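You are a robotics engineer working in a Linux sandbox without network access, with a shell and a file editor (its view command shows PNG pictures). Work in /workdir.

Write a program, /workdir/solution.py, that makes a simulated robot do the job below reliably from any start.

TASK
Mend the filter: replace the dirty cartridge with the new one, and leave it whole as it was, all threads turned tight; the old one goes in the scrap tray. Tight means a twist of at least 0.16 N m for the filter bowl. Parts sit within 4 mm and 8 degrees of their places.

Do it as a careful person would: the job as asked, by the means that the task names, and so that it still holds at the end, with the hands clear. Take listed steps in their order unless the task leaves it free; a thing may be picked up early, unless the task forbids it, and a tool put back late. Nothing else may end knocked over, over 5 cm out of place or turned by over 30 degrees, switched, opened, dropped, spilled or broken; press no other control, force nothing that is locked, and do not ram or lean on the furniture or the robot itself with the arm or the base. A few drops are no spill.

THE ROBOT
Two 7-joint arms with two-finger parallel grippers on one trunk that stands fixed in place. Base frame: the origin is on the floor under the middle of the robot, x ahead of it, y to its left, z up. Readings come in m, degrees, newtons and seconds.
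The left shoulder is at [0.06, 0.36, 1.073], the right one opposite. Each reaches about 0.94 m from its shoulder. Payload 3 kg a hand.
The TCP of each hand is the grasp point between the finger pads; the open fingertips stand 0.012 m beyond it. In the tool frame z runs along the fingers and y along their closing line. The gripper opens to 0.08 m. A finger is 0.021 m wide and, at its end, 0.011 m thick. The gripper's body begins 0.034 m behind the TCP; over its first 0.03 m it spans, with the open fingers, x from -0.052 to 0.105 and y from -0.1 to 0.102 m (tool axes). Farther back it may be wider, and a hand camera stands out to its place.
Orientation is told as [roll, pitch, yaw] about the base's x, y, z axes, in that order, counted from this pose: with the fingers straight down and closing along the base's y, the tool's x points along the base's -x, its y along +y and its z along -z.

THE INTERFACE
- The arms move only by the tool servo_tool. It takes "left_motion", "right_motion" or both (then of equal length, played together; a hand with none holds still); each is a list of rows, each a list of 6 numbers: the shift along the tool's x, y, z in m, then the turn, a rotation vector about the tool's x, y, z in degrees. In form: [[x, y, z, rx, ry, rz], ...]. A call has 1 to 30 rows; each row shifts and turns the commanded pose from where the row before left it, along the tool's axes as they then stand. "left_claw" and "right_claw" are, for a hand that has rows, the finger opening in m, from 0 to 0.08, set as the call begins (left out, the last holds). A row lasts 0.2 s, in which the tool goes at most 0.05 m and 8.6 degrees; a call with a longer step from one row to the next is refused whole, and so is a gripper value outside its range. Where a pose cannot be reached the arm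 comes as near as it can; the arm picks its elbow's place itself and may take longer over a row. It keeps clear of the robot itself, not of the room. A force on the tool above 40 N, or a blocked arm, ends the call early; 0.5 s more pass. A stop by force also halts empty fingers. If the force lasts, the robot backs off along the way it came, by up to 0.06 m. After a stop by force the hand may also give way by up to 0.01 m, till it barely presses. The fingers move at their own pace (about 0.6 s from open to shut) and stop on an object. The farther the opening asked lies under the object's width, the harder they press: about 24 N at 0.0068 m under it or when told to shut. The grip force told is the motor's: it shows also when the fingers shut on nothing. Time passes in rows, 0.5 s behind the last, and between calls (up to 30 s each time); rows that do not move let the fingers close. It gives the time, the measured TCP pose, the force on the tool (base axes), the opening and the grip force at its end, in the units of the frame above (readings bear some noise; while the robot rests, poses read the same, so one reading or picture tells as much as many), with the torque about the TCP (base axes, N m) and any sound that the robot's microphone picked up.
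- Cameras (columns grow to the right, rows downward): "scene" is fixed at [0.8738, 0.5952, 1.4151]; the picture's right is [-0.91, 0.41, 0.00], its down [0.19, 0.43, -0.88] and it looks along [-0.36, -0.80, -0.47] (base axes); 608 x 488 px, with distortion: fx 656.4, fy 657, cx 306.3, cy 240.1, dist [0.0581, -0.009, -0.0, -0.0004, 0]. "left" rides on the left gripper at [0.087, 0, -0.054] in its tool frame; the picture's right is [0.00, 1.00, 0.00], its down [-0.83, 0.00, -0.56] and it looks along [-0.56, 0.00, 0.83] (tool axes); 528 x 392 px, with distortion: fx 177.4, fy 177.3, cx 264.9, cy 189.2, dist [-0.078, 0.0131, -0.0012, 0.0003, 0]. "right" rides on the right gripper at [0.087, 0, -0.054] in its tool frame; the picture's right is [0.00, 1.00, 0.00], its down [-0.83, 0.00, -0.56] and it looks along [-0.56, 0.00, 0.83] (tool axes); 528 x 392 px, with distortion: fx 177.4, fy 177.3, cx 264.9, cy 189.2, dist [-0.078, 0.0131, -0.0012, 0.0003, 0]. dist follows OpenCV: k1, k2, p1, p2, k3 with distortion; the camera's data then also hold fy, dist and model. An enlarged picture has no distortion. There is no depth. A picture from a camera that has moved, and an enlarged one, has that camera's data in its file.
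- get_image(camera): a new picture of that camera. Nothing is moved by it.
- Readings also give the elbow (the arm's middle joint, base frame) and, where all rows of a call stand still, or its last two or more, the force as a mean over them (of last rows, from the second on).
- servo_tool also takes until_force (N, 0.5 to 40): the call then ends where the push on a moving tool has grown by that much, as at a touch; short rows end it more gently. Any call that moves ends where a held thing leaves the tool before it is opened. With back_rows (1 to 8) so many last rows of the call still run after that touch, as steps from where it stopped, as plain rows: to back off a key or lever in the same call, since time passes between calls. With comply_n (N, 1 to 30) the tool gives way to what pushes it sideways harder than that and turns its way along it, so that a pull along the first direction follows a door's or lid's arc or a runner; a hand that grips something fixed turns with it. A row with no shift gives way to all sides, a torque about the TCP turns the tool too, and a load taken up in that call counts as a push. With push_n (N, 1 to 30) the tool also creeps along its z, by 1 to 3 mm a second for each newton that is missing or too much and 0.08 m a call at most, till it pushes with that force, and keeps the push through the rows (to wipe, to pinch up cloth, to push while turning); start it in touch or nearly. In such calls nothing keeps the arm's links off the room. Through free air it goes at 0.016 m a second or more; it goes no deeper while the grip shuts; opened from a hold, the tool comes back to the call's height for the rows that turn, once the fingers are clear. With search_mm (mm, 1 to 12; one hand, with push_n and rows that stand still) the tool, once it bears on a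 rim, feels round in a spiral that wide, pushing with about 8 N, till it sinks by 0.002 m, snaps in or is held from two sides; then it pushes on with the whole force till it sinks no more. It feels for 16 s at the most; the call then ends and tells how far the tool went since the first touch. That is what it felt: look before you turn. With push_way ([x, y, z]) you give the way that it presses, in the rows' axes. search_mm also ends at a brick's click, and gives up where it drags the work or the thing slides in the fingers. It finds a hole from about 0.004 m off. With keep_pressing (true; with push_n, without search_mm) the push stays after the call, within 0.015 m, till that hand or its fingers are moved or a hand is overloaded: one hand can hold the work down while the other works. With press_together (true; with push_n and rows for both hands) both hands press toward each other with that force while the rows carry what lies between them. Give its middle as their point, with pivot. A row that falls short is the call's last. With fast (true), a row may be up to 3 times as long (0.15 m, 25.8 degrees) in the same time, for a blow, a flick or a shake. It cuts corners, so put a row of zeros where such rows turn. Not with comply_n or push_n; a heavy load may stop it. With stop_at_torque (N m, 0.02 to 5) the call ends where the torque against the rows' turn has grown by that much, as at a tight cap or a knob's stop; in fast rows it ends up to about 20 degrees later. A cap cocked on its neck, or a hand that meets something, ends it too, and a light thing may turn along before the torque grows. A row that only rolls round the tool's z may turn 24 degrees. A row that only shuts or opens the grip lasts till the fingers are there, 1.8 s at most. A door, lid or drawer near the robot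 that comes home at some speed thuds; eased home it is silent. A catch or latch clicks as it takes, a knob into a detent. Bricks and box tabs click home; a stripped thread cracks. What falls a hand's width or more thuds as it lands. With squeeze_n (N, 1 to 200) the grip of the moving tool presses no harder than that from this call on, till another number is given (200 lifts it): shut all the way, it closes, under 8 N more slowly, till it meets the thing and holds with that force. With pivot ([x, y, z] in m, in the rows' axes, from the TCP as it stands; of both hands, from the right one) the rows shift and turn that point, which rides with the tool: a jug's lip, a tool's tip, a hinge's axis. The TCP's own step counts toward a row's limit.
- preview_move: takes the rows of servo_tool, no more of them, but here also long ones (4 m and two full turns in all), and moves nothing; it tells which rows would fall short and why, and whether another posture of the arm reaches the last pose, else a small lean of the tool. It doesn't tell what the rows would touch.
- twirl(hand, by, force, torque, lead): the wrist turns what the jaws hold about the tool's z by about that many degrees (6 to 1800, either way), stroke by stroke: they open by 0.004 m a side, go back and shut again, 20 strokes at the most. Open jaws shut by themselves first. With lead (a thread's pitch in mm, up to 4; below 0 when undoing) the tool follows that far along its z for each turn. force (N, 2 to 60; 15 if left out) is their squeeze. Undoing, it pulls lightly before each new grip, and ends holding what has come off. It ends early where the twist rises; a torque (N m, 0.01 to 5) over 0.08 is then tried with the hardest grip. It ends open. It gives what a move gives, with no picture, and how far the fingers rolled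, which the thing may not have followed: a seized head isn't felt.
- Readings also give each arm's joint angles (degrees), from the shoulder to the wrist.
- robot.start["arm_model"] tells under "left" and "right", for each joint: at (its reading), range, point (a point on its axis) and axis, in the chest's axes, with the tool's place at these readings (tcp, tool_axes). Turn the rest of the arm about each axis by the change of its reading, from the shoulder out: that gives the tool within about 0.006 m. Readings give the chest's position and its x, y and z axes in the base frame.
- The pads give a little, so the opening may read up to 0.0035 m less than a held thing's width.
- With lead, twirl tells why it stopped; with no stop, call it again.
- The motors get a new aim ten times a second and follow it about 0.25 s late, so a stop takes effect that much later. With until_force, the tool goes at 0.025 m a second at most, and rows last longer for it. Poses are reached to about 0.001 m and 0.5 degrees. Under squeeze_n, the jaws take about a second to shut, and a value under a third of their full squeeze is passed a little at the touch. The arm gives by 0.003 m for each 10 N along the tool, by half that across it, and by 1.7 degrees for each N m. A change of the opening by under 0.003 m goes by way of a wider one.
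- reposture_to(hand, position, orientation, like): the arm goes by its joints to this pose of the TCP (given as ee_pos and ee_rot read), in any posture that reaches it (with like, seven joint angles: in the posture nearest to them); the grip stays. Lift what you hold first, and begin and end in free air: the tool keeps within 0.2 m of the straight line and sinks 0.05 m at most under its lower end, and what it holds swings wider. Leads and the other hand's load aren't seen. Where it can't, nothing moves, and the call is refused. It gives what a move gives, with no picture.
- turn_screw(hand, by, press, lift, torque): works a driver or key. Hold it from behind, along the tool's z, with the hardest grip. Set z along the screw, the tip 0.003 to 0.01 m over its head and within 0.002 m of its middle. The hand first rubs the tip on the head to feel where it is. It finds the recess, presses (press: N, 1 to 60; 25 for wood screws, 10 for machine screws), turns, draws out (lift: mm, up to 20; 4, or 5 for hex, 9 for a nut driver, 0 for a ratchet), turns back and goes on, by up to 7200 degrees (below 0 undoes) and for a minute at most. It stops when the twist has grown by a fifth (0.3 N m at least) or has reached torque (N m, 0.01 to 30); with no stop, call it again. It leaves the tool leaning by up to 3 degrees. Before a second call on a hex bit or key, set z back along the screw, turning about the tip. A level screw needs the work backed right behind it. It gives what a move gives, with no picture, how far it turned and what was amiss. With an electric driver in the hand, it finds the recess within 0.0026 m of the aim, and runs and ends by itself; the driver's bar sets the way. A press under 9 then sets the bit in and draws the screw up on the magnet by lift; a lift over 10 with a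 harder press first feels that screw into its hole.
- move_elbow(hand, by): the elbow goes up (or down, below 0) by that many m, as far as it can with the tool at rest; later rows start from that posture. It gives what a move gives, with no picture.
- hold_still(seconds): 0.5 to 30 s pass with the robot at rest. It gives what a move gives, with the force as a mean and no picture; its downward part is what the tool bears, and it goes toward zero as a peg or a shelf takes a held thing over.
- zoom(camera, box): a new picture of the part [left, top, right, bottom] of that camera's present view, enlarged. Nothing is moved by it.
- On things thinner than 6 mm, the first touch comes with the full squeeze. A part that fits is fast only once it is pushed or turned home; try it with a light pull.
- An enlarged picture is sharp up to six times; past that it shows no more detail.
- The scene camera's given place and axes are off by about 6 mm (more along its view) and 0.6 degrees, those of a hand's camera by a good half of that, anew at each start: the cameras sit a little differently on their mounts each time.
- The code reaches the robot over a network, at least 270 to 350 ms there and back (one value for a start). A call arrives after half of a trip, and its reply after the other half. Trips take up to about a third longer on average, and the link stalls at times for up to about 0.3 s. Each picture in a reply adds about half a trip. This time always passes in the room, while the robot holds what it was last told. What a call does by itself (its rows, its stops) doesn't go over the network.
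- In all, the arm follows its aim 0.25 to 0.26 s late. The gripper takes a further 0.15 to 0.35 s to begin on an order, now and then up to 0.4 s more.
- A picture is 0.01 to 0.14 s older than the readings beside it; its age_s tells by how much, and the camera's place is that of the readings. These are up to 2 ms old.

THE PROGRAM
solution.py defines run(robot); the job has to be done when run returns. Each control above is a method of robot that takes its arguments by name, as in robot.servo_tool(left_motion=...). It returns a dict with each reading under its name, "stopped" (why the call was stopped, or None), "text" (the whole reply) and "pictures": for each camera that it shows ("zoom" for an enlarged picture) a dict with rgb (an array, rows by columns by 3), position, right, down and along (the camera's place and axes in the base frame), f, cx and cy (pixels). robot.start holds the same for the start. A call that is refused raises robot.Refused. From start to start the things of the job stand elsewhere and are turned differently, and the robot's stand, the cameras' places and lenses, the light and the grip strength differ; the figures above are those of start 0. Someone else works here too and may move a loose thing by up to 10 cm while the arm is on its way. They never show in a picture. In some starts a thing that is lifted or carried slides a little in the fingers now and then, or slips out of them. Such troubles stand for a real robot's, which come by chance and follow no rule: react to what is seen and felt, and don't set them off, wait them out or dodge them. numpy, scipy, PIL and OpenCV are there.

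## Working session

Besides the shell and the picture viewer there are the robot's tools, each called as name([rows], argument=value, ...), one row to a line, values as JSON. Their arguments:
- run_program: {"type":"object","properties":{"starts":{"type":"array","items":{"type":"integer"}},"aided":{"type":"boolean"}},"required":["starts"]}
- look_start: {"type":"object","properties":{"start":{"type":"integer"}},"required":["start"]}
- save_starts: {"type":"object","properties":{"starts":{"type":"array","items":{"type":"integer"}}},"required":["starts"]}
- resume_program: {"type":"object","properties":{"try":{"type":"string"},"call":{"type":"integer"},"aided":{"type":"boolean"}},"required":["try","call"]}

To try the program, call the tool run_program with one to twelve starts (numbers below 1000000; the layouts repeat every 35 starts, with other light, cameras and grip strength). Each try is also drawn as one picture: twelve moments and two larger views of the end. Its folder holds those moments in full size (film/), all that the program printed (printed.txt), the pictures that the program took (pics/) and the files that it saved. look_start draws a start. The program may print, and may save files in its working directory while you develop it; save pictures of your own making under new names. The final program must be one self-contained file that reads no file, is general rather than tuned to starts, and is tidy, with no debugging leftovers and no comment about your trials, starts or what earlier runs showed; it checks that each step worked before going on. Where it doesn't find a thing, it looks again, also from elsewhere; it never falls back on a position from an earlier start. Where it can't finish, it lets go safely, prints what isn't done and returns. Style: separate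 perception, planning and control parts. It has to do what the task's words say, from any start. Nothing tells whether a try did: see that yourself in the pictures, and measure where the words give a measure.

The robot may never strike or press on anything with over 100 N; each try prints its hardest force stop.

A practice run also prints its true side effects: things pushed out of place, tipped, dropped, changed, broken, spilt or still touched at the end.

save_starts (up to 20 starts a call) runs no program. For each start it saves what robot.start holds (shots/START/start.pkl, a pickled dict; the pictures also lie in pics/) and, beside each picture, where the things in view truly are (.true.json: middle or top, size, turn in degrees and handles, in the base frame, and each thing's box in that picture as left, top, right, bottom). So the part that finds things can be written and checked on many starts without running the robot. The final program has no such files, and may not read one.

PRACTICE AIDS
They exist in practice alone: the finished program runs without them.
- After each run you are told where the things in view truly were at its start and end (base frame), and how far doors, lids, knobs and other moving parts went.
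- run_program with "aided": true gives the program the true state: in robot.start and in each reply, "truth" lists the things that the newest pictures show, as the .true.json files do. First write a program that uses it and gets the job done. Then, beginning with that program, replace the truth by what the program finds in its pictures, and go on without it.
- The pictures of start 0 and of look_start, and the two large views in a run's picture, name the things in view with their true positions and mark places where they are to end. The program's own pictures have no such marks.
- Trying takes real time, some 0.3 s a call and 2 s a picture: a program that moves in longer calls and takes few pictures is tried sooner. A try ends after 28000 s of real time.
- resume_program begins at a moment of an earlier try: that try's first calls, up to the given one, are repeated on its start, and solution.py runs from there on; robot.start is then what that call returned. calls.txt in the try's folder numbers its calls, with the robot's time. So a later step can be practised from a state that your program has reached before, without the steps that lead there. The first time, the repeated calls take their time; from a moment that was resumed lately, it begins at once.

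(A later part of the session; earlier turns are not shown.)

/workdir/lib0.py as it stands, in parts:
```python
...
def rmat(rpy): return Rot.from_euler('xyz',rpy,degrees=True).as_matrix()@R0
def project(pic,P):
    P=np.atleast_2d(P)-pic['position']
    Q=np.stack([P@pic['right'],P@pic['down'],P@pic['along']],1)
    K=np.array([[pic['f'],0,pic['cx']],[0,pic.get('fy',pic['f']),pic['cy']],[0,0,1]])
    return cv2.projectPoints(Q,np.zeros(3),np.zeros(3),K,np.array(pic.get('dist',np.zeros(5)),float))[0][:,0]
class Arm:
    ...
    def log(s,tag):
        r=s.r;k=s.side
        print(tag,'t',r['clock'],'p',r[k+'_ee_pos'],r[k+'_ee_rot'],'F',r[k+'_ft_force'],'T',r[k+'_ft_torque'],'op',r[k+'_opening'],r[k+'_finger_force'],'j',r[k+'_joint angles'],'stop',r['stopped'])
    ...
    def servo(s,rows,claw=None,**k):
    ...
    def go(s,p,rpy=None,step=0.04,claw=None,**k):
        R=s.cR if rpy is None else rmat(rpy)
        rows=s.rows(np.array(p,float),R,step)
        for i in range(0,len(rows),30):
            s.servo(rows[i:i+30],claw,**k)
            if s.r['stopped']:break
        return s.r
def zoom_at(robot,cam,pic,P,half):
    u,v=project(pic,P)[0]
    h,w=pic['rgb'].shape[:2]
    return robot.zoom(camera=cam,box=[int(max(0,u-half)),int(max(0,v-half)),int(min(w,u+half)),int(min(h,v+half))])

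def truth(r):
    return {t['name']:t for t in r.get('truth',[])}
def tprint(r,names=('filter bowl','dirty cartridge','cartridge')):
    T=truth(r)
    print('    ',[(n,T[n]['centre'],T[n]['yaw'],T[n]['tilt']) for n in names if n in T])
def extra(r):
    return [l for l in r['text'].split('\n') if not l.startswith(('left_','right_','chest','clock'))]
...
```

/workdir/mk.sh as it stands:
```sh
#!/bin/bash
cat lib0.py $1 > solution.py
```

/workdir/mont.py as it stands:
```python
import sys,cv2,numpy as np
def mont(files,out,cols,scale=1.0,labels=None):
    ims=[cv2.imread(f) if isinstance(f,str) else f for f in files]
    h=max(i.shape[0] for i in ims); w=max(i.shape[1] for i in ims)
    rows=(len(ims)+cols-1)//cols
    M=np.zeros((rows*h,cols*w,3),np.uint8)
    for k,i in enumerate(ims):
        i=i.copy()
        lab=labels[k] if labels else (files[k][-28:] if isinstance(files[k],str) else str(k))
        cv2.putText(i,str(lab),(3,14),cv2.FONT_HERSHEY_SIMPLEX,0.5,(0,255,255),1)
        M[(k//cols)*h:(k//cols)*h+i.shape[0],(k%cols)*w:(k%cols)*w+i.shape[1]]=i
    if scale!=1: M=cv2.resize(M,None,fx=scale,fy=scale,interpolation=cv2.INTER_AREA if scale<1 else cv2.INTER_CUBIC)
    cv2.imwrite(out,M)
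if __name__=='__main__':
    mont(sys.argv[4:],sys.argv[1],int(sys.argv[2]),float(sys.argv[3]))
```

```bash
cd /workdir; D=$(ls -d runs/* | tail -1); cat $D/printed.txt; tail -12 $D/calls.txt; python3 mont.py v/a.png 3 1 $(ls $D/pics/*.png | tail -2)
```

```text
  fine t 132.9 p [0.5693, 0.0371, 0.8835] [0.0, 0.0, 0.0] F [-0.2, 0.2, 0.2] T [0.01, -0.01, 0.01] op 0.0602 0.1 j [30.7, 30.2, 7.8, 105.4, -5.6, 44.8, 41.5] stop None
  fine t 133.9 p [0.5685, 0.0364, 0.8823] [0.0, 0.0, 0.0] F [-0.2, 0.0, 0.1] T [0.01, 0.0, -0.04] op 0.0602 0.0 j [30.7, 30.2, 7.8, 105.6, -5.6, 44.6, 41.4] stop None
  fine t 134.9 p [0.5717, 0.0366, 0.8848] [0.0, 0.0, 0.0] F [0.3, 0.4, -0.1] T [0.0, 0.01, -0.02] op 0.0602 0.1 j [30.6, 30.3, 7.8, 105.0, -5.6, 45.1, 41.2] stop None
grip t 137.2 p [0.5717, 0.0366, 0.8848] [0.0, 0.0, 0.0] F [-0.8, 0.0, -0.3] T [0.0, -0.01, 0.01] op 0.0304 13.9 j [30.6, 30.3, 7.8, 105.0, -5.6, 45.1, 41.3] stop None
     [('filter bowl', [0.692, 0.031, 0.88], 91.0, 0), ('dirty cartridge', [0.592, -0.085, 0.876], -90.0, 0), ('cartridge', [0.57, 0.036, 0.872], 19.0, 0)]
  fine t 142.5 p [0.7392, -0.0649, 0.9441] [0.0, 0.0, 0.0] F [0.7, 0.4, -0.6] T [0.0, 0.02, 0.02] op 0.0304 13.7 j [20.3, 42.1, 4.5, 75.0, -3.4, 62.9, 25.1] stop None
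  fine t 143.5 p [0.7401, -0.065, 0.9453] [0.0, 0.0, 0.0] F [-0.2, -0.6, 0.0] T [0.01, 0.02, -0.02] op 0.0304 13.5 j [20.3, 42.2, 4.5, 74.7, -3.4, 63.2, 25.1] stop None
     [('filter bowl', [0.692, 0.031, 0.88], 91.0, 0), ('dirty cartridge', [0.592, -0.085, 0.876], -90.0, 0), ('cartridge', [0.738, -0.065, 0.932], 19.0, 0)]
down t 146.5 p [0.7407, -0.0652, 0.923] [0.0, -0.1, 0.0] F [0.3, -0.2, -0.2] T [0.01, -0.02, 0.01] op 0.0304 13.8 j [20.3, 43.8, 4.4, 75.4, -3.5, 60.9, 25.1] stop stopped in row 11 (right hand): the force on the tool changed by as much as was asked; the commanded pose now lies on the row's line, as far along as the tool got
     [('filter bowl', [0.692, 0.031, 0.88], 91.0, 0), ('dirty cartridge', [0.592, -0.085, 0.876], -90.0, 0), ('cartridge', [0.739, -0.065, 0.91], 19.0, 0)]
["right joints allow a turn about the tool's z of: [100.0, -250.0]", "stopped in row 11 (right hand): the force on the tool changed by as much as was asked; the commanded pose now lies on the row's line, as far along as the tool got"]
open t 147.8 p [0.7402, -0.0661, 0.9228] [0.0, -0.1, 0.0] F [-0.2, -0.6, 0.1] T [0.0, -0.01, 0.04] op 0.0503 0.0 j [20.2, 43.6, 4.4, 75.7, -3.5, 60.7, 25.0] stop None
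     [('filter bowl', [0.692, 0.031, 0.88], 91.0, 0), ('dirty cartridge', [0.592, -0.085, 0.876], -90.0, 0), ('cartridge', [0.739, -0.066, 0.91], 19.0, 0)]
  fine t 152.8 p [0.6905, 0.0303, 0.8919] [0.0, 0.0, 0.0] F [-0.4, 0.6, 0.0] T [-0.02, -0.03, 0.0] op 0.0799 0.0 j [27.8, 46.1, 5.5, 76.2, -4.7, 57.9, 34.1] stop None
  fine t 153.7 p [0.6915, 0.0316, 0.8924] [0.0, 0.0, 0.0] F [0.1, 0.4, -0.9] T [0.03, -0.02, 0.0] op 0.0799 0.0 j [27.9, 46.4, 5.5, 75.7, -4.7, 58.2, 34.1] stop None
  fine t 154.7 p [0.6918, 0.0305, 0.8923] [0.0, -0.1, 0.0] F [-0.7, -0.5, 0.3] T [-0.01, 0.03, 0.01] op 0.0799 0.1 j [27.8, 46.3, 5.5, 75.8, -4.7, 58.1, 34.0] stop None
grip t 156.6 p [0.6917, 0.0305, 0.8922] [0.0, -0.1, 0.0] F [0.3, -0.2, -0.2] T [0.0, 0.0, 0.04] op 0.0497 24.4 j [27.8, 46.3, 5.5, 75.8, -4.7, 58.1, 34.0] stop None
     [('filter bowl', [0.692, 0.03, 0.88], 91.0, 0), ('dirty cartridge', [0.592, -0.085, 0.876], -90.0, 0), ('cartridge', [0.739, -0.066, 0.91], 19.0, 0)]
  fine t 165.3 p [0.7402, -0.065, 0.9351] [0.1, -0.2, 170.1] F [-0.8, -0.2, -0.4] T [0.03, 0.0, -0.01] op 0.0497 24.0 j [3.0, 47.1, 29.7, 73.9, -23.5, 65.3, -135.4] stop None
     [('filter bowl', [0.74, -0.065, 0.923], -99.0, 0), ('dirty cartridge', [0.592, -0.085, 0.876], -90.0, 0), ('cartridge', [0.739, -0.066, 0.91], 19.0, 0)]
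down t 167.4 p [0.7398, -0.0653, 0.9267] [0.1, -0.3, 170.1] F [0.4, -0.9, -1.0] T [0.04, 0.05, 0.02] op 0.0497 24.5 j [3.1, 47.6, 29.6, 74.3, -23.7, 64.5, -135.3] stop stopped in row 7 (right hand): the force on the tool changed by as much as was asked; the commanded pose now lies on the row's line, as far along as the tool got
     [('filter bowl', [0.74, -0.065, 0.914], -99.0, 0), ('dirty cartridge', [0.592, -0.085, 0.876], -90.0, 0), ('cartridge', [0.739, -0.066, 0.91], 19.0, 0)]
["right joints allow a turn about the tool's z of: [280.0, -80.0]", "stopped in row 7 (right hand): the force on the tool changed by as much as was asked; the commanded pose now lies on the row's line, as far along as the tool got"]
twirl t 187.8 p [0.7401, -0.065, 0.9244] [0.2, 0.5, -10.1] F [-0.2, 0.3, -1.1] T [0.01, -0.01, 0.01] op 0.075 0.0 j [23.4, 43.7, 0.0, 75.0, 0.4, 61.6, 33.2] stop None
['fingers rolled: 360.0', 'strokes: 3']
     [('filter bowl', [0.74, -0.065, 0.912], -100.0, 0), ('dirty cartridge', [0.592, -0.085, 0.876], -90.0, 0), ('cartridge', [0.739, -0.066, 0.91], 19.0, 0)]
twirl t 225.8 p [0.74, -0.0655, 0.9236] [0.7, -0.5, 53.6] F [-0.2, -0.9, 0.1] T [0.02, 0.0, 0.01] op 0.075 0.0 j [14.9, 44.0, 11.7, 75.7, -8.3, 61.1, -26.2] stop the twist at the wrist rose to the torque asked for
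['fingers rolled: 314.0', 'strokes: 4', 'stopped: the twist at the wrist rose to the torque asked for']
     [('filter bowl', [0.74, -0.065, 0.91], -97.0, 0), ('dirty cartridge', [0.592, -0.085, 0.876], -90.0, 0), ('cartridge', [0.739, -0.066, 0.91], 19.0, 0)]
     [('filter bowl', [0.74, -0.065, 0.91], -97.0, 0), ('dirty cartridge', [0.592, -0.085, 0.876], -90.0, 0), ('cartridge', [0.739, -0.066, 0.91], 19.0, 0)]
69 154.7 s servo_tool
70 156.6 s servo_tool
71 158.0 s servo_tool
72 163.2 s servo_tool
73 164.3 s servo_tool
74 165.3 s servo_tool
75 167.4 s servo_tool
76 167.7 s zoom
77 187.8 s twirl
78 225.8 s twirl
79 227.2 s servo_tool
80 227.4 s zoom
```

View /workdir/v/a.png

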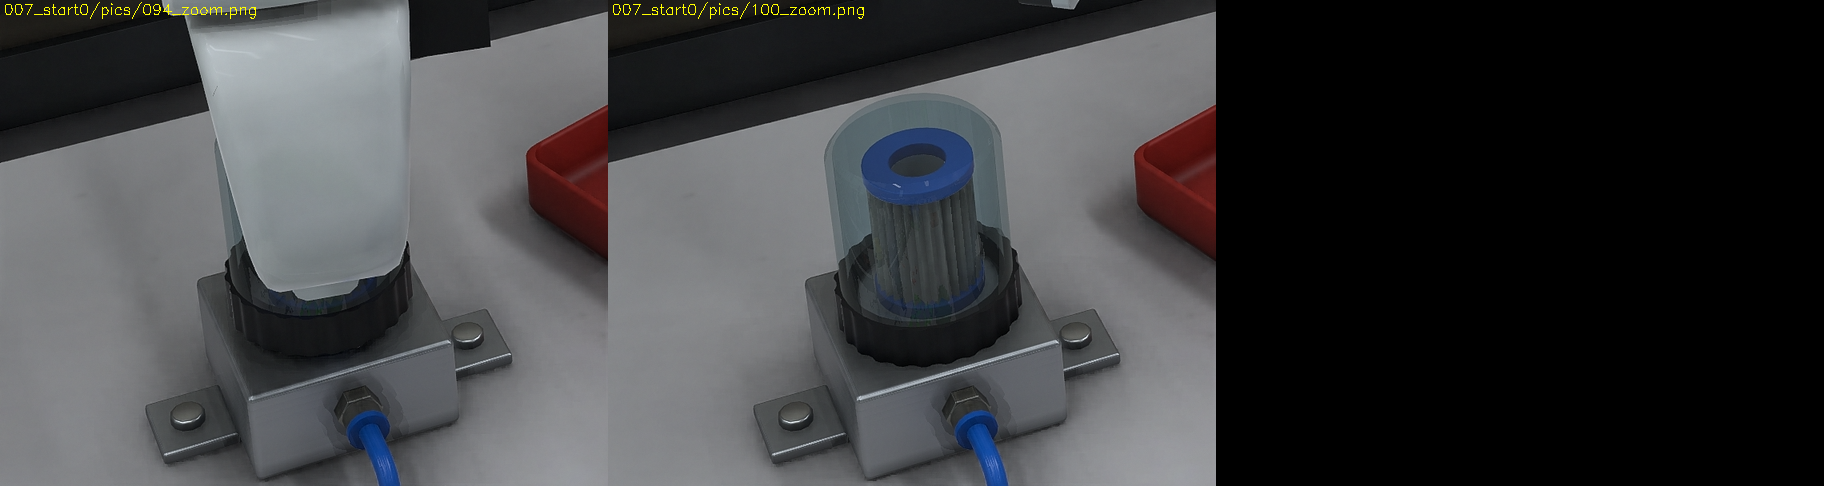

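```bash
cd /workdir; cat > e6.py <<'E'
def short(A,tag):
    r=A.r;k=A.side;T=truth(r).get('filter bowl',{})
    print(tag,r[k+'_ee_pos'],r[k+'_ee_rot'],'F',r[k+'_ft_force'],'T',r[k+'_ft_torque'],r[k+'_opening'],r[k+'_finger_force'],'|',T.get('centre'),T.get('yaw'),T.get('tilt'),(r['stopped'] or '')[:90],[e for e in extra(r) if 'allow' not in e and 'stopped' not in e])
def turn(A,deg,lead=0.002,step=15,**k):
    n=int(np.ceil(abs(deg)/step))
    A.servo([[0,0,lead*deg/360/n,0,0,deg/n]]*n+Z*3,**k)
def run(robot):
    A=Arm(robot,'right')
    short(A,'start')
    A.go([0.74,-0.065,0.935]);A.go([0.74,-0.065,0.935],[0,0,80]);short(A,'turned')
    A.go([0.74,-0.065,0.92],until_force=4,step=0.002);short(A,'down')
    turn(A,180);short(A,'turn')
    for j in range(5):
        A.servo(Z,claw=0.07);turn(A,-180,0);A.servo(Z,claw=0,squeeze_n=30);short(A,'grip')
        for i in range(36 if j>=2 else 4):
            turn(A,5 if j>=2 else 45);short(A,'turn')
            if A.r['right_ft_torque'][2]>0.1:break
        if A.r['right_ft_torque'][2]>0.1:break
    for i in range(25):
        A.servo([[0,0,0,0,0,2]]+Z*6);short(A,'fine')
        if A.r['right_ft_torque'][2]>0.42:break
    A.servo(Z,claw=0.07);short(A,'open')
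    A.go(A.cp+[0,0,0.08],claw=0.08)
E
./mk.sh e6.py
```

```text
(no output)
```

resume_program(try="007_start0", call=74, aided=true)

```text
start 0: the program ran to its end; ended at 290 s after 66 calls; force stops 0; side effects: none; picture: runs/008_start0/film.png
truly, at the start (base frame, m): cartridge middle [0.57, 0.037, 0.872], turned 19.0 degrees; filter bowl middle [0.74, -0.065, 0.91], turned -90.0 degrees; dirty cartridge middle [0.74, -0.065, 0.91], turned -90.0 degrees; scrap top [0.594, -0.085, 0.854], turned -70.0 degrees; blue t-shirt middle [0.632, 0.219, 0.876]; scrap tray middle [0.594, -0.085, 0.861], turned -70.0 degrees; cup pallet middle [0.85, 0.395, 0.875], turned -90.0 degrees
truly, at the end (base frame, m): cartridge middle [0.739, -0.066, 0.91], turned 19.0 degrees; filter bowl middle [0.74, -0.065, 0.91], turned 170.0 degrees; dirty cartridge middle [0.592, -0.085, 0.876], turned -90.0 degrees; scrap top [0.594, -0.085, 0.854], turned -70.0 degrees; scrap tray middle [0.594, -0.085, 0.861], turned -70.0 degrees; blue t-shirt middle [0.632, 0.219, 0.876]; cup pallet middle [0.85, 0.395, 0.875], turned -90.0 degrees
-0.065, 0.911] -140.0 0  []
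turn [0.7405, -0.0659, 0.9221] [-0.1, -0.1, -55.1] F [0.2, -3.0, -0.1] T [0.02, 0.03, 0.0] 0.0494 23.8 | [0.74, -0.065, 0.911] -145.0 0  []
turn [0.7404, -0.0659, 0.9221] [-0.1, -0.1, -60.1] F [0.8, -3.1, -0.6] T [0.01, 0.0, 0.07] 0.0494 23.5 | [0.74, -0.065, 0.911] -150.0 0  []
turn [0.7404, -0.066, 0.922] [-0.2, 0.0, -65.1] F [-1.4, -2.8, 0.1] T [0.06, -0.05, 0.01] 0.0494 24.1 | [0.74, -0.065, 0.91] -155.0 0  []
turn [0.7403, -0.066, 0.922] [-0.2, 0.0, -70.2] F [-2.3, -3.1, 0.6] T [0.01, -0.03, 0.03] 0.0494 24.0 | [0.74, -0.065, 0.91] -160.0 0  []
turn [0.7403, -0.066, 0.922] [-0.2, 0.0, -74.7] F [-1.2, -4.2, -0.3] T [0.03, -0.03, 0.01] 0.0494 24.2 | [0.74, -0.065, 0.91] -165.0 0  []
turn [0.7402, -0.066, 0.922] [-0.2, 0.0, -79.7] F [-2.6, -5.7, 0.9] T [-0.11, 0.06, 0.14] 0.0494 24.0 | [0.74, -0.065, 0.91] -170.0 0  []
fine [0.7402, -0.066, 0.922] [-0.2, 0.0, -81.8] F [-3.8, -4.7, 0.4] T [-0.16, 0.08, 0.15] 0.0494 24.3 | [0.74, -0.065, 0.91] -172.0 0  []
fine [0.7401, -0.066, 0.922] [-0.2, 0.0, -83.7] F [-1.7, -4.4, -0.4] T [-0.09, 0.29, 0.14] 0.0494 24.3 | [0.74, -0.065, 0.91] -174.0 0  []
fine [0.7401, -0.066, 0.922] [-0.3, -0.1, -85.8] F [-5.3, -7.2, 1.6] T [-0.08, 0.34, 0.18] 0.0494 23.3 | [0.74, -0.065, 0.91] -176.0 0  []
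fine [0.7401, -0.066, 0.922] [-0.4, 0.0, -87.7] F [-5.2, -6.1, 1.6] T [-0.06, 0.31, 0.16] 0.0494 23.6 | [0.74, -0.065, 0.91] -177.0 0  []
fine [0.7401, -0.066, 0.922] [-0.4, 0.0, -89.8] F [-4.7, -7.0, 0.4] T [0.22, 0.2, 0.18] 0.0494 24.0 | [0.74, -0.065, 0.91] -180.0 0  []
fine [0.74, -0.066, 0.922] [-0.4, 0.0, -91.6] F [-1.1, -5.3, 0.4] T [0.0, 0.34, 0.25] 0.0494 24.0 | [0.74, -0.065, 0.91] 179.0 0  []
fine [0.74, -0.066, 0.922] [-0.4, 0.0, -93.5] F [-2.3, -6.3, -0.1] T [0.16, 0.21, 0.23] 0.0494 24.1 | [0.74, -0.065, 0.91] 177.0 0  []
fine [0.74, -0.066, 0.922] [-0.5, 0.0, -95.7] F [-2.9, -5.5, -0.4] T [0.19, 0.23, 0.3] 0.0494 24.4 | [0.74, -0.065, 0.91] 175.0 0  []
fine [0.7397, -0.0658, 0.922] [-0.4, 0.0, -97.7] F [-3.3, -5.5, 2.2] T [0.21, 0.2, 0.32] 0.0494 24.2 | [0.74, -0.065, 0.91] 173.0 0  []
fine [0.7397, -0.0658, 0.922] [-0.4, 0.0, -99.7] F [-2.8, -6.4, 1.8] T [0.18, 0.16, 0.33] 0.0494 23.9 | [0.74, -0.065, 0.91] 171.0 0  []
fine [0.7398, -0.0653, 0.9218] [-0.1, 0.0, -101.1] F [-5.0, -6.7, 0.4] T [0.15, 0.03, 0.46] 0.0494 23.6 | [0.74, -0.065, 0.91] 170.0 0  []
open [0.7398, -0.0654, 0.9218] [-0.1, 0.0, -101.0] F [0.3, 0.2, -0.7] T [0.01, 0.0, -0.01] 0.07 0.1 | [0.74, -0.065, 0.91] 170.0 0  []
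```

```bash
cd /workdir; D=$(ls -d runs/* | tail -1); cat $D/printed.txt | awk 'NR<20 || NR%3==0 || /fine|grip|open/' | head -60
```

```text
start [0.7398, -0.0649, 0.9344] [0.1, -0.4, 170.1] F [0.5, -0.2, 0.4] T [-0.03, 0.03, -0.03] 0.0498 23.9 | [0.74, -0.065, 0.923] -99.0 0  []
turned [0.7407, -0.0651, 0.9346] [-0.3, -0.2, 80.2] F [0.3, -0.3, -0.6] T [0.02, -0.05, -0.01] 0.0498 23.7 | [0.741, -0.065, 0.923] 171.0 0  []
down [0.74, -0.0651, 0.9261] [-0.2, -0.2, 80.2] F [-6.4, -2.8, 2.5] T [0.06, -0.04, 0.0] 0.0498 23.7 | [0.74, -0.065, 0.914] 171.0 0 stopped in row 6 (right hand): the force on the tool changed by as much as was asked; the  []
turn [0.7399, -0.0651, 0.9253] [-0.1, 0.0, -99.9] F [4.4, 1.3, 0.5] T [-0.11, 0.43, -0.05] 0.0498 24.0 | [0.74, -0.065, 0.913] -10.0 0  []
grip [0.74, -0.0647, 0.9248] [-0.2, 0.0, 80.0] F [0.8, 0.4, -0.3] T [0.02, 0.01, 0.01] 0.0498 23.7 | [0.74, -0.065, 0.913] -10.0 0  []
turn [0.7402, -0.0649, 0.9245] [-0.2, 0.0, 34.8] F [-2.8, -1.0, 0.7] T [0.0, -0.05, -0.01] 0.0498 23.7 | [0.74, -0.065, 0.913] -55.0 0  []
turn [0.7402, -0.0651, 0.9243] [-0.2, -0.1, -10.2] F [1.5, -0.5, 0.5] T [0.02, 0.0, -0.03] 0.0498 24.4 | [0.74, -0.065, 0.913] -100.0 0  []
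turn [0.7402, -0.0656, 0.9241] [-0.2, -0.1, -55.2] F [-1.2, -3.2, 3.0] T [-0.25, 0.17, -0.04] 0.0498 23.9 | [0.74, -0.065, 0.913] -145.0 0  []
turn [0.74, -0.0656, 0.9238] [-0.2, 0.0, -100.1] F [-2.2, -1.0, 2.5] T [-0.09, 0.3, 0.0] 0.0498 24.2 | [0.74, -0.065, 0.912] 170.0 0  []
grip [0.74, -0.064, 0.9235] [-0.3, 0.1, 80.1] F [0.0, 0.2, 0.0] T [-0.03, 0.03, 0.01] 0.0496 24.0 | [0.74, -0.065, 0.912] 170.0 0  []
turn [0.7405, -0.0644, 0.9233] [-0.3, -0.1, 34.5] F [3.1, -0.9, 1.7] T [-0.06, 0.03, 0.01] 0.0496 24.0 | [0.74, -0.065, 0.912] 125.0 0  []
turn [0.7408, -0.0655, 0.923] [-0.2, -0.2, -10.1] F [4.4, -0.2, 0.3] T [-0.18, 0.07, -0.04] 0.0496 24.3 | [0.74, -0.065, 0.912] 80.0 0  []
turn [0.7404, -0.066, 0.9228] [-0.2, -0.2, -55.2] F [2.7, -2.5, 0.4] T [-0.24, 0.14, 0.0] 0.0496 23.5 | [0.74, -0.065, 0.912] 35.0 0  []
turn [0.7397, -0.066, 0.9228] [-0.2, -0.1, -100.0] F [1.2, -2.7, 0.5] T [-0.06, 0.39, -0.05] 0.0496 24.0 | [0.74, -0.065, 0.911] -10.0 0  []
grip [0.74, -0.0645, 0.9228] [-0.1, 0.1, 79.8] F [-2.1, 0.0, -0.2] T [0.0, -0.02, -0.04] 0.0494 24.0 | [0.74, -0.065, 0.911] -10.0 0  []
turn [0.74, -0.0645, 0.9228] [-0.1, 0.1, 75.0] F [-4.0, 0.0, 0.7] T [-0.03, -0.02, 0.02] 0.0494 23.8 | [0.74, -0.065, 0.911] -15.0 0  []
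turn [0.7401, -0.0645, 0.9228] [-0.1, 0.1, 70.1] F [-3.2, -0.4, 1.2] T [0.02, -0.03, -0.03] 0.0494 23.8 | [0.74, -0.065, 0.911] -20.0 0  []
turn [0.7401, -0.0645, 0.9227] [-0.2, 0.1, 65.3] F [-0.2, 0.0, -1.2] T [0.06, 0.01, -0.03] 0.0494 24.0 | [0.74, -0.065, 0.911] -25.0 0  []
turn [0.7402, -0.0646, 0.9227] [-0.2, 0.1, 59.9] F [0.7, -0.3, -0.8] T [0.0, 0.01, 0.0] 0.0494 24.6 | [0.74, -0.065, 0.911] -30.0 0  []
turn [0.7403, -0.0646, 0.9226] [-0.2, 0.0, 50.1] F [0.8, 0.0, 2.3] T [-0.03, 0.03, 0.02] 0.0494 24.1 | [0.74, -0.065, 0.911] -40.0 0  []
turn [0.7404, -0.0648, 0.9226] [-0.2, 0.0, 35.0] F [1.2, -0.4, -0.8] T [0.02, -0.01, -0.08] 0.0494 23.6 | [0.74, -0.065, 0.911] -55.0 0  []
turn [0.7405, -0.0649, 0.9225] [-0.2, 0.0, 20.0] F [-0.9, -0.4, -0.1] T [0.01, -0.01, -0.02] 0.0494 23.7 | [0.74, -0.065, 0.911] -70.0 0  []
turn [0.7407, -0.0649, 0.9224] [-0.1, -0.1, 5.2] F [4.0, 0.1, -0.9] T [-0.02, 0.03, 0.01] 0.0494 24.3 | [0.74, -0.065, 0.911] -85.0 0  []
turn [0.7407, -0.0651, 0.9223] [-0.2, 0.0, -9.8] F [-2.7, -2.2, 1.2] T [0.04, -0.03, 0.03] 0.0494 23.7 | [0.74, -0.065, 0.911] -100.0 0  []
turn [0.7406, -0.0652, 0.9222] [-0.2, -0.1, -24.8] F [0.6, -4.2, -0.2] T [0.01, 0.01, -0.02] 0.0494 23.5 | [0.74, -0.065, 0.911] -115.0 0  []
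turn [0.7405, -0.0654, 0.9222] [-0.1, 0.0, -40.3] F [-0.3, -5.0, 0.3] T [-0.18, 0.12, -0.03] 0.0494 24.1 | [0.74, -0.065, 0.911] -130.0 0  []
turn [0.7405, -0.0659, 0.9221] [-0.1, -0.1, -55.1] F [0.2, -3.0, -0.1] T [0.02, 0.03, 0.0] 0.0494 23.8 | [0.74, -0.065, 0.911] -145.0 0  []
turn [0.7403, -0.066, 0.922] [-0.2, 0.0, -70.2] F [-2.3, -3.1, 0.6] T [0.01, -0.03, 0.03] 0.0494 24.0 | [0.74, -0.065, 0.91] -160.0 0  []
fine [0.7402, -0.066, 0.922] [-0.2, 0.0, -81.8] F [-3.8, -4.7, 0.4] T [-0.16, 0.08, 0.15] 0.0494 24.3 | [0.74, -0.065, 0.91] -172.0 0  []
fine [0.7401, -0.066, 0.922] [-0.2, 0.0, -83.7] F [-1.7, -4.4, -0.4] T [-0.09, 0.29, 0.14] 0.0494 24.3 | [0.74, -0.065, 0.91] -174.0 0  []
fine [0.7401, -0.066, 0.922] [-0.3, -0.1, -85.8] F [-5.3, -7.2, 1.6] T [-0.08, 0.34, 0.18] 0.0494 23.3 | [0.74, -0.065, 0.91] -176.0 0  []
fine [0.7401, -0.066, 0.922] [-0.4, 0.0, -87.7] F [-5.2, -6.1, 1.6] T [-0.06, 0.31, 0.16] 0.0494 23.6 | [0.74, -0.065, 0.91] -177.0 0  []
fine [0.7401, -0.066, 0.922] [-0.4, 0.0, -89.8] F [-4.7, -7.0, 0.4] T [0.22, 0.2, 0.18] 0.0494 24.0 | [0.74, -0.065, 0.91] -180.0 0  []
fine [0.74, -0.066, 0.922] [-0.4, 0.0, -91.6] F [-1.1, -5.3, 0.4] T [0.0, 0.34, 0.25] 0.0494 24.0 | [0.74, -0.065, 0.91] 179.0 0  []
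fine [0.74, -0.066, 0.922] [-0.4, 0.0, -93.5] F [-2.3, -6.3, -0.1] T [0.16, 0.21, 0.23] 0.0494 24.1 | [0.74, -0.065, 0.91] 177.0 0  []
fine [0.74, -0.066, 0.922] [-0.5, 0.0, -95.7] F [-2.9, -5.5, -0.4] T [0.19, 0.23, 0.3] 0.0494 24.4 | [0.74, -0.065, 0.91] 175.0 0  []
fine [0.7397, -0.0658, 0.922] [-0.4, 0.0, -97.7] F [-3.3, -5.5, 2.2] T [0.21, 0.2, 0.32] 0.0494 24.2 | [0.74, -0.065, 0.91] 173.0 0  []
fine [0.7397, -0.0658, 0.922] [-0.4, 0.0, -99.7] F [-2.8, -6.4, 1.8] T [0.18, 0.16, 0.33] 0.0494 23.9 | [0.74, -0.065, 0.91] 171.0 0  []
fine [0.7398, -0.0653, 0.9218] [-0.1, 0.0, -101.1] F [-5.0, -6.7, 0.4] T [0.15, 0.03, 0.46] 0.0494 23.6 | [0.74, -0.065, 0.91] 170.0 0  []
open [0.7398, -0.0654, 0.9218] [-0.1, 0.0, -101.0] F [0.3, 0.2, -0.7] T [0.01, 0.0, -0.01] 0.07 0.1 | [0.74, -0.065, 0.91] 170.0 0  []
```

```bash
cd /workdir; cat > top.py <<'E'
import pickle,json,numpy as np,cv2
from lib0 import project
from mont import mont
def load(s):
    st=pickle.load(open(f'shots/{s}/start.pkl','rb'));T={}
    for c in ['scene','left','right']:
        for t in json.load(open(f'shots/{s}/pics/000_{c}.true.json'))['things']: T.setdefault(t['name'],t)
    return st,T
def top(pic,c,z,half=0.35,res=0.0015):
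    g=np.arange(-half,half,res);X,Y=np.meshgrid(c[0]-g,c[1]-g,indexing='ij')
    P=np.stack([X,Y,np.full_like(X,z)],-1).reshape(-1,3)
    uv=project(pic,P).reshape(*X.shape,2).astype(np.float32)
    return cv2.remap(pic['rgb'],uv[...,0],uv[...,1],cv2.INTER_LINEAR)[...,::-1].copy()
if __name__=='__main__':
    ims=[];lab=[]
    for s in [3,16,26,30]:
        st,T=load(s)
        for c in ['scene','left','right']:
            ims.append(top(st['pictures'][c],T['filter bowl']['centre'],0.85));lab.append(f'{s} {c}')
    mont(ims,'v/a.png',3,1,lab)
E
python3 top.py
```

```text
(no output)
```

View /workdir/v/a.png

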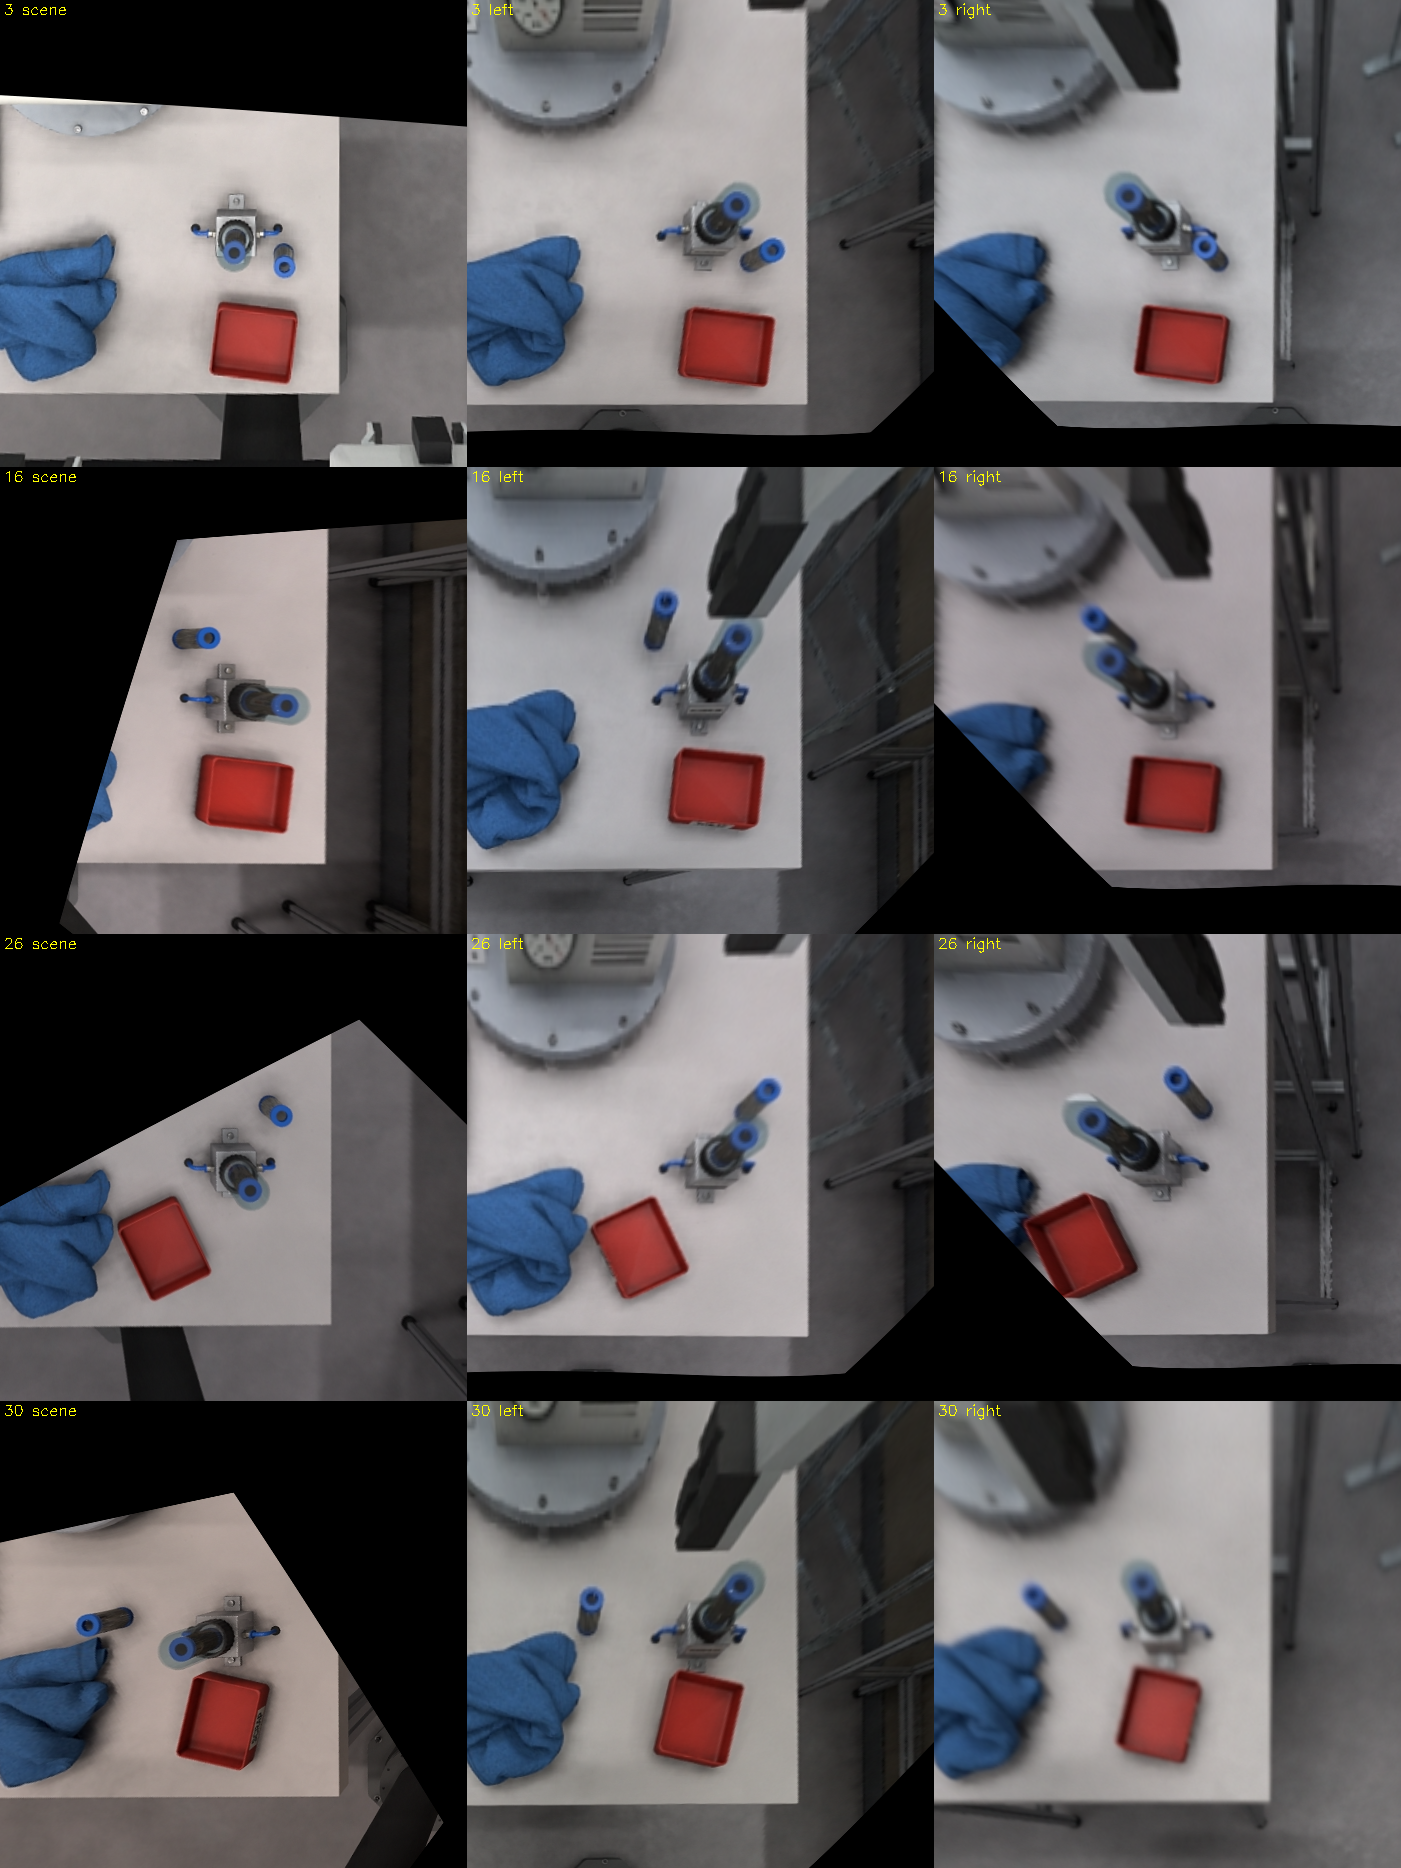

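View /workdir/runs/007_start0/film.png

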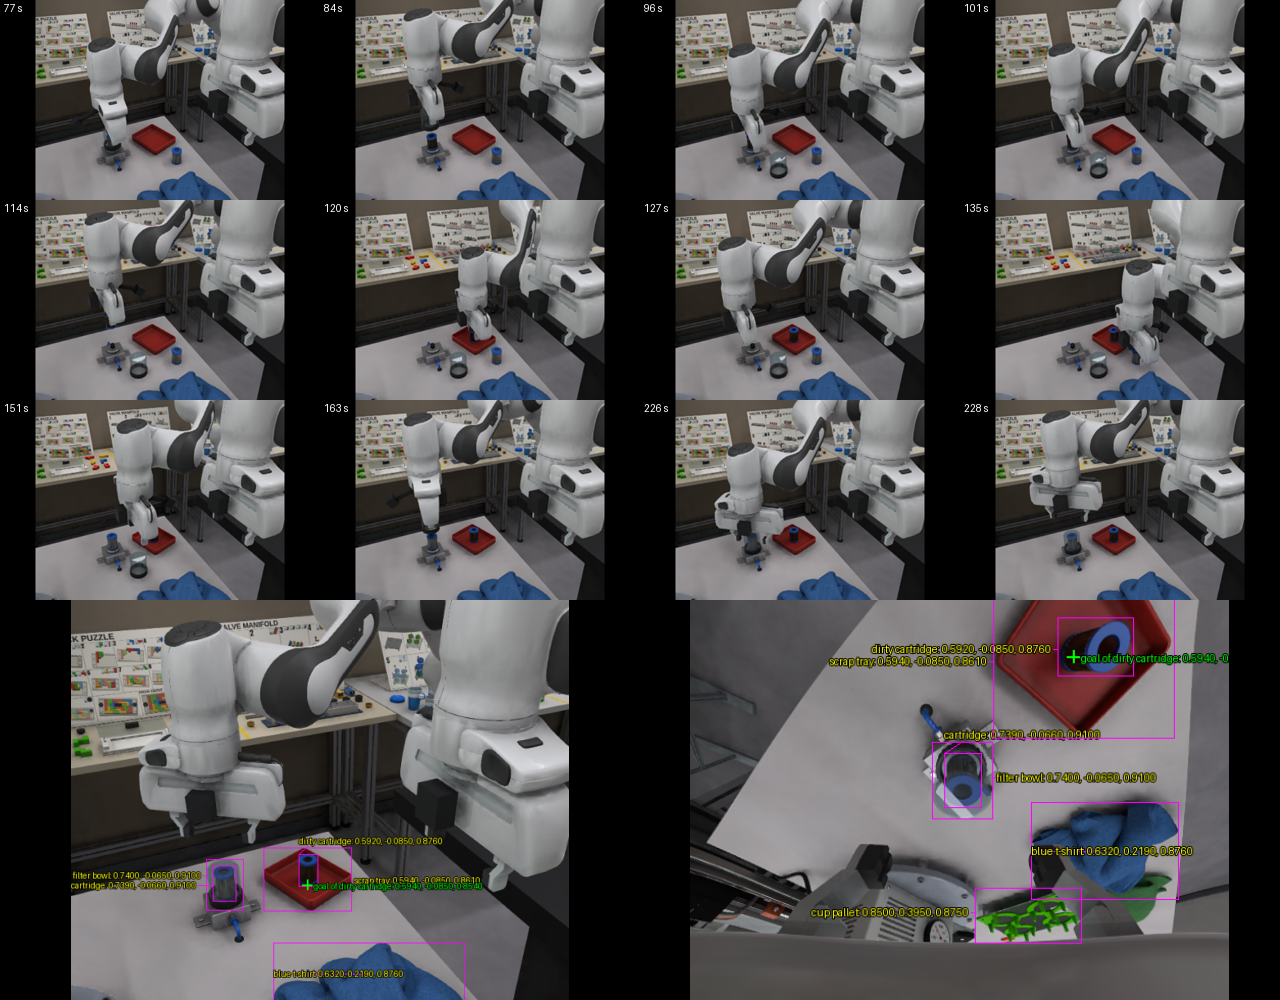

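```bash
cd /workdir; cat > e7.py <<'E'
import math
DATA=[]
SH={'left':np.array([0.06,0.36,1.073]),'right':np.array([0.06,-0.36,1.073])}
def pose(side,p,yaw,lean=0):
    d=np.array(p)[:2]-SH[side][:2];d/=np.linalg.norm(d)
    return Rot.from_rotvec(np.array([d[1],-d[0],0])*lean,degrees=True).as_matrix()@rmat([0,0,yaw])
def wrist(side,p,lean):
    r=np.linalg.norm(np.array(p)[:2]-SH[side][:2]);a=math.radians(lean)
    return math.hypot(r-0.207*math.sin(a)-0.088*math.cos(a),p[2]-1.073+0.207*math.cos(a)-0.088*math.sin(a))
class H(Arm):
    T={};held=None
    def upd(s,r):
        super().upd(r)
        T=truth(r)
        for n,t in T.items():
            if n in s.T and 'centre' in t and n!=s.held and np.linalg.norm(np.subtract(t['centre'],s.T[n]['centre']))>0.004: print('   MOVED',n,s.T[n]['centre'],t['centre'],t.get('tilt'),t.get('yaw'),'t',r['clock'],'tcp',s.p)
        s.T.update(T)
        if s.held and s.held in T:
            o=s.R.T@(np.array(T[s.held]['centre'])-s.p)*1000;tl=T[s.held]['tilt']
            if s.off is None or np.linalg.norm(o-s.off[0])>1.6 or abs(tl-s.off[1])>1:
                print('   INHAND',s.held,o.round(1),'tilt',tl,'t',r['clock'],'tcp',s.p,'op',r[s.side+'_opening']);s.off=(o,tl)
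        e=[x for x in extra(r) if 'allow' not in x and 'as much as was asked' not in x and 'has an f' not in x and x]
        if e:print('   TEXT',r['clock'],e)
        return r
    def servo(s,rows,claw=None,**k):
        cR=s.cR
        r=super().servo(rows,claw,**k)
        if r['stopped'] and not np.any(np.abs(np.array(rows)[:,3:])>0.05): s.cR=cR
        return r
    def goR(s,p,R=None,step=0.03,claw=None,**k):
        rows=s.rows(np.array(p,float),s.cR if R is None else R,step)
        for i in range(0,len(rows),30):
            s.servo(rows[i:i+30],claw,**k)
            if s.r['stopped']:break
    def fine(s,p,R=None,**k):
        s.goR(p,R,**k)
        for i in range(3):
            e=p-s.p
            if np.linalg.norm(e[:2])<0.0007 and abs(e[2])<0.0015:break
            s.goR(s.cp+e*0.7)
    def c(s,n):return np.array(s.T[n]['centre'])
    def snap(s,tag,P=None,half=0.035):
        if P is None: r=s.robot.get_image(camera=s.side);pic=r['pictures'][s.side];s.full=pic
        else:
            cam=s.p+s.R@np.array([0.087,0,-0.054])
            base=dict(robot_start['pictures'][s.side]);R0_=rmat(robot_start[s.side+'_ee_rot'])
            for k in ('right','down','along'):base[k]=s.R@R0_.T@base[k]
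            base['position']=cam
            h=max(33,base['f']*half/np.linalg.norm(P-cam))
            r=zoom_at(s.robot,s.side,base,P,h);pic=r['pictures']['zoom']
        for n,t in truth(r).items(): s.T[n]=t
        DATA.append(dict(tag=tag,pic=pic,p=s.p.copy(),R=s.R.copy(),truth={k:dict(v) for k,v in s.T.items()},side=s.side,held=s.held,op=s.r[s.side+'_opening']))
    def scene(s,tag):
        r=s.robot.get_image(camera='scene');s.T.update(truth(r))
        DATA.append(dict(tag=tag,pic=r['pictures']['scene'],truth={k:dict(v) for k,v in s.T.items()},side='scene'))
    def grab(s,n):
        s.servo(Z,claw=0.0,squeeze_n=200);s.held=n;s.off=None;s.servo(Z);s.log('grab '+n)
    def drop(s,w):
        s.held=None;s.servo(Z,claw=w)
    def roll(s,deg,lead=0.0,step=15,tail=0,**k):
        n=int(np.ceil(abs(deg)/step))
        s.servo([[0,0,lead*deg/360/n,0,0,deg/n]]*n+Z*tail,**k)
    def down(s,z,f=4):
        s.goR(np.array([*s.cp[:2],z]),step=0.003,until_force=f);s.log('down')
def up(p,z):return np.array([p[0],p[1],z])
def run(robot):
    global robot_start;robot_start=robot.start
    try: job(robot)
    finally: pickle.dump(DATA,open('data.pkl','wb'))
def job(robot):
    T=truth(robot.start)
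    b=np.array(T['filter bowl']['centre']);c=np.array(T['cartridge']['centre']);tr=np.array(T['scrap tray']['centre'])
    side=min(SH,key=lambda k:max(wrist(k,up(b,0.98),0),wrist(k,up(c,0.95),12)))
    sg=1 if side=='right' else -1
    A=H(robot,side);O=Arm(robot,'left' if side=='right' else 'right')
    print(side,wrist(side,up(b,0.98),0),wrist(side,up(c,0.95),0))
    O.go([0.40,0.45*sg,1.2]);A.upd(O.r)
    A.goR(np.array([b[0]-0.06,b[1],1.08]),rmat([0,0,0]));A.log('survey');A.snap('survey');A.scene('scene0')
    lo,hi=(-35,150) if side=='right' else (-150,35)
    for y in (hi,(lo+hi)/2,lo):
        A.goR(up(b,0.975),rmat([0,0,y]));A.servo(Z);A.log('cal');A.snap('cal',up(b,0.932))
    A.fine(up(b,0.917))
    for i in range(5):
        A.servo(Z,claw=0.0,squeeze_n=200)
        A.roll(-185,0.002,tail=3);A.log('undo')
        if i>=3:
            z=A.cp.copy();A.goR(A.cp+[0,0,0.005],until_force=6,step=0.002);A.log('pull')
            if not A.r['stopped']:break
        A.servo(Z,claw=0.068);A.roll(185,step=20)
    A.held='filter bowl';A.off=None
    A.goR(up(b,0.98),step=0.01);A.log('lifted');A.snap('bowl_in_hand',A.p+[0,0,-0.025],0.045)
    best=None;c=A.c('cartridge');tr=A.c('scrap tray')
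    for dx in np.arange(-0.2,0.1,0.01):
        for dy in np.arange(-0.1,0.13,0.01):
            q=b+[dx,dy,0]
            m=min(np.hypot(dx,dy)-0.065,np.linalg.norm((q-c)[:2])-0.03,np.linalg.norm((q-tr)[:2])-0.07,0.075)
            if wrist(side,up(q,0.98),0)>0.705:continue
            sc=m-0.05*np.hypot(dx,dy)
            if best is None or sc>best[0]:best=(sc,q)
    park=best[1];print('park',park,best[0])
    def yaw_for(p):
        d=p-b;y=math.degrees(math.atan2(d[1],d[0]))
        return min((y+k*180 for k in range(-2,3)),key=lambda v:abs(v-sg*30))
    yp=yaw_for(park)
    A.goR(up(park,0.98),rmat([0,0,yp]));A.goR(up(park,0.897));A.snap('bowl_in_hand',A.p+[0,0,-0.025],0.045);A.down(0.87);A.drop(0.08);gz=A.p[2]
    A.goR(up(park,0.98));A.goR(up(b,0.975),rmat([0,0,0]),claw=0.06);A.snap('dirty',up(b,0.932))
    A.fine(up(b,0.918));A.grab('dirty cartridge');A.goR(up(b,0.95),step=0.01);A.snap('dirty_in_hand',A.p+[0,0,0.005],0.035)
    A.goR(up(b,0.965));A.snap('to_tray');tr=A.c('scrap tray')
    A.goR(up(tr,0.965));A.snap('tray');tr=A.c('scrap tray');A.goR(up(tr,0.895));A.down(0.87);A.drop(0.05);A.goR(up(tr,0.965))
    A.snap('after_tray')
    for k in range(3):
        c=A.c('cartridge');lean=next(l for l in range(0,40,3) if wrist(side,up(c,0.95),l)<0.705)
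        R=pose(side,c,yaw_for(c),lean);print('lean',lean,'yaw',yaw_for(c))
        A.goR(up(c,0.965),R,claw=0.06);A.goR(up(c,0.935));A.snap('new',up(c,0.885))
        if np.linalg.norm(A.c('cartridge')-c)<0.003:break
    A.fine(up(c,0.88));A.grab('cartridge');A.goR(up(c,0.9),step=0.01);A.goR(up(c,0.955));A.snap('new_in_hand',A.p+[0,0,0.005],0.035)
    A.goR(up(b,0.955));A.snap('new_in_hand',A.p+[0,0,0.005],0.035)
    o=A.c('cartridge')-A.p
    A.fine(up(b-o,0.94));A.down(0.905);A.drop(0.05);A.goR(up(b,0.975));A.snap('seated',up(b,0.932))
    for k in range(3):
        q=A.c('filter bowl')
        A.goR(up(q,0.975),rmat([0,0,yp]),claw=0.08);A.goR(up(q,0.94));A.snap('bowl',up(q,0.87),0.05)
        if np.linalg.norm(A.c('filter bowl')-q)<0.003:break
    A.fine(up(q,gz));A.grab('filter bowl');A.goR(up(q,0.91),step=0.01);A.goR(up(q,0.98));A.goR(up(b,0.98),rmat([0,0,hi-20]));A.snap('bowl_in_hand',A.p+[0,0,-0.025],0.045)
    o=A.c('filter bowl')-A.p
    A.fine(up(b-o,0.932),step=0.01);A.down(0.91);A.held=None
    y=hi-20
    for i in range(6):
        A.roll(lo-y if 0 else y-lo,0.002,step=8,stop_at_torque=0.15);A.log('screw');tprint(A.r,['filter bowl'])
        if A.r['stopped']:break
        A.servo(Z,claw=0.068);A.roll(lo-hi,step=20);y=hi;A.servo(Z,claw=0.0)
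    for i in range(12):
        A.roll(2,tail=6);A.log('tight');tprint(A.r,['filter bowl'])
        if A.r[side+'_ft_torque'][2]>0.25:break
    A.drop(0.08);A.goR(up(b,0.975),rmat([0,0,0]));A.snap('end',up(b,0.915),0.045)
    A.goR(np.array([b[0]-0.1,b[1],1.08]));A.snap('survey_end')
E
./mk.sh e7.py
```

```text
(no output)
```

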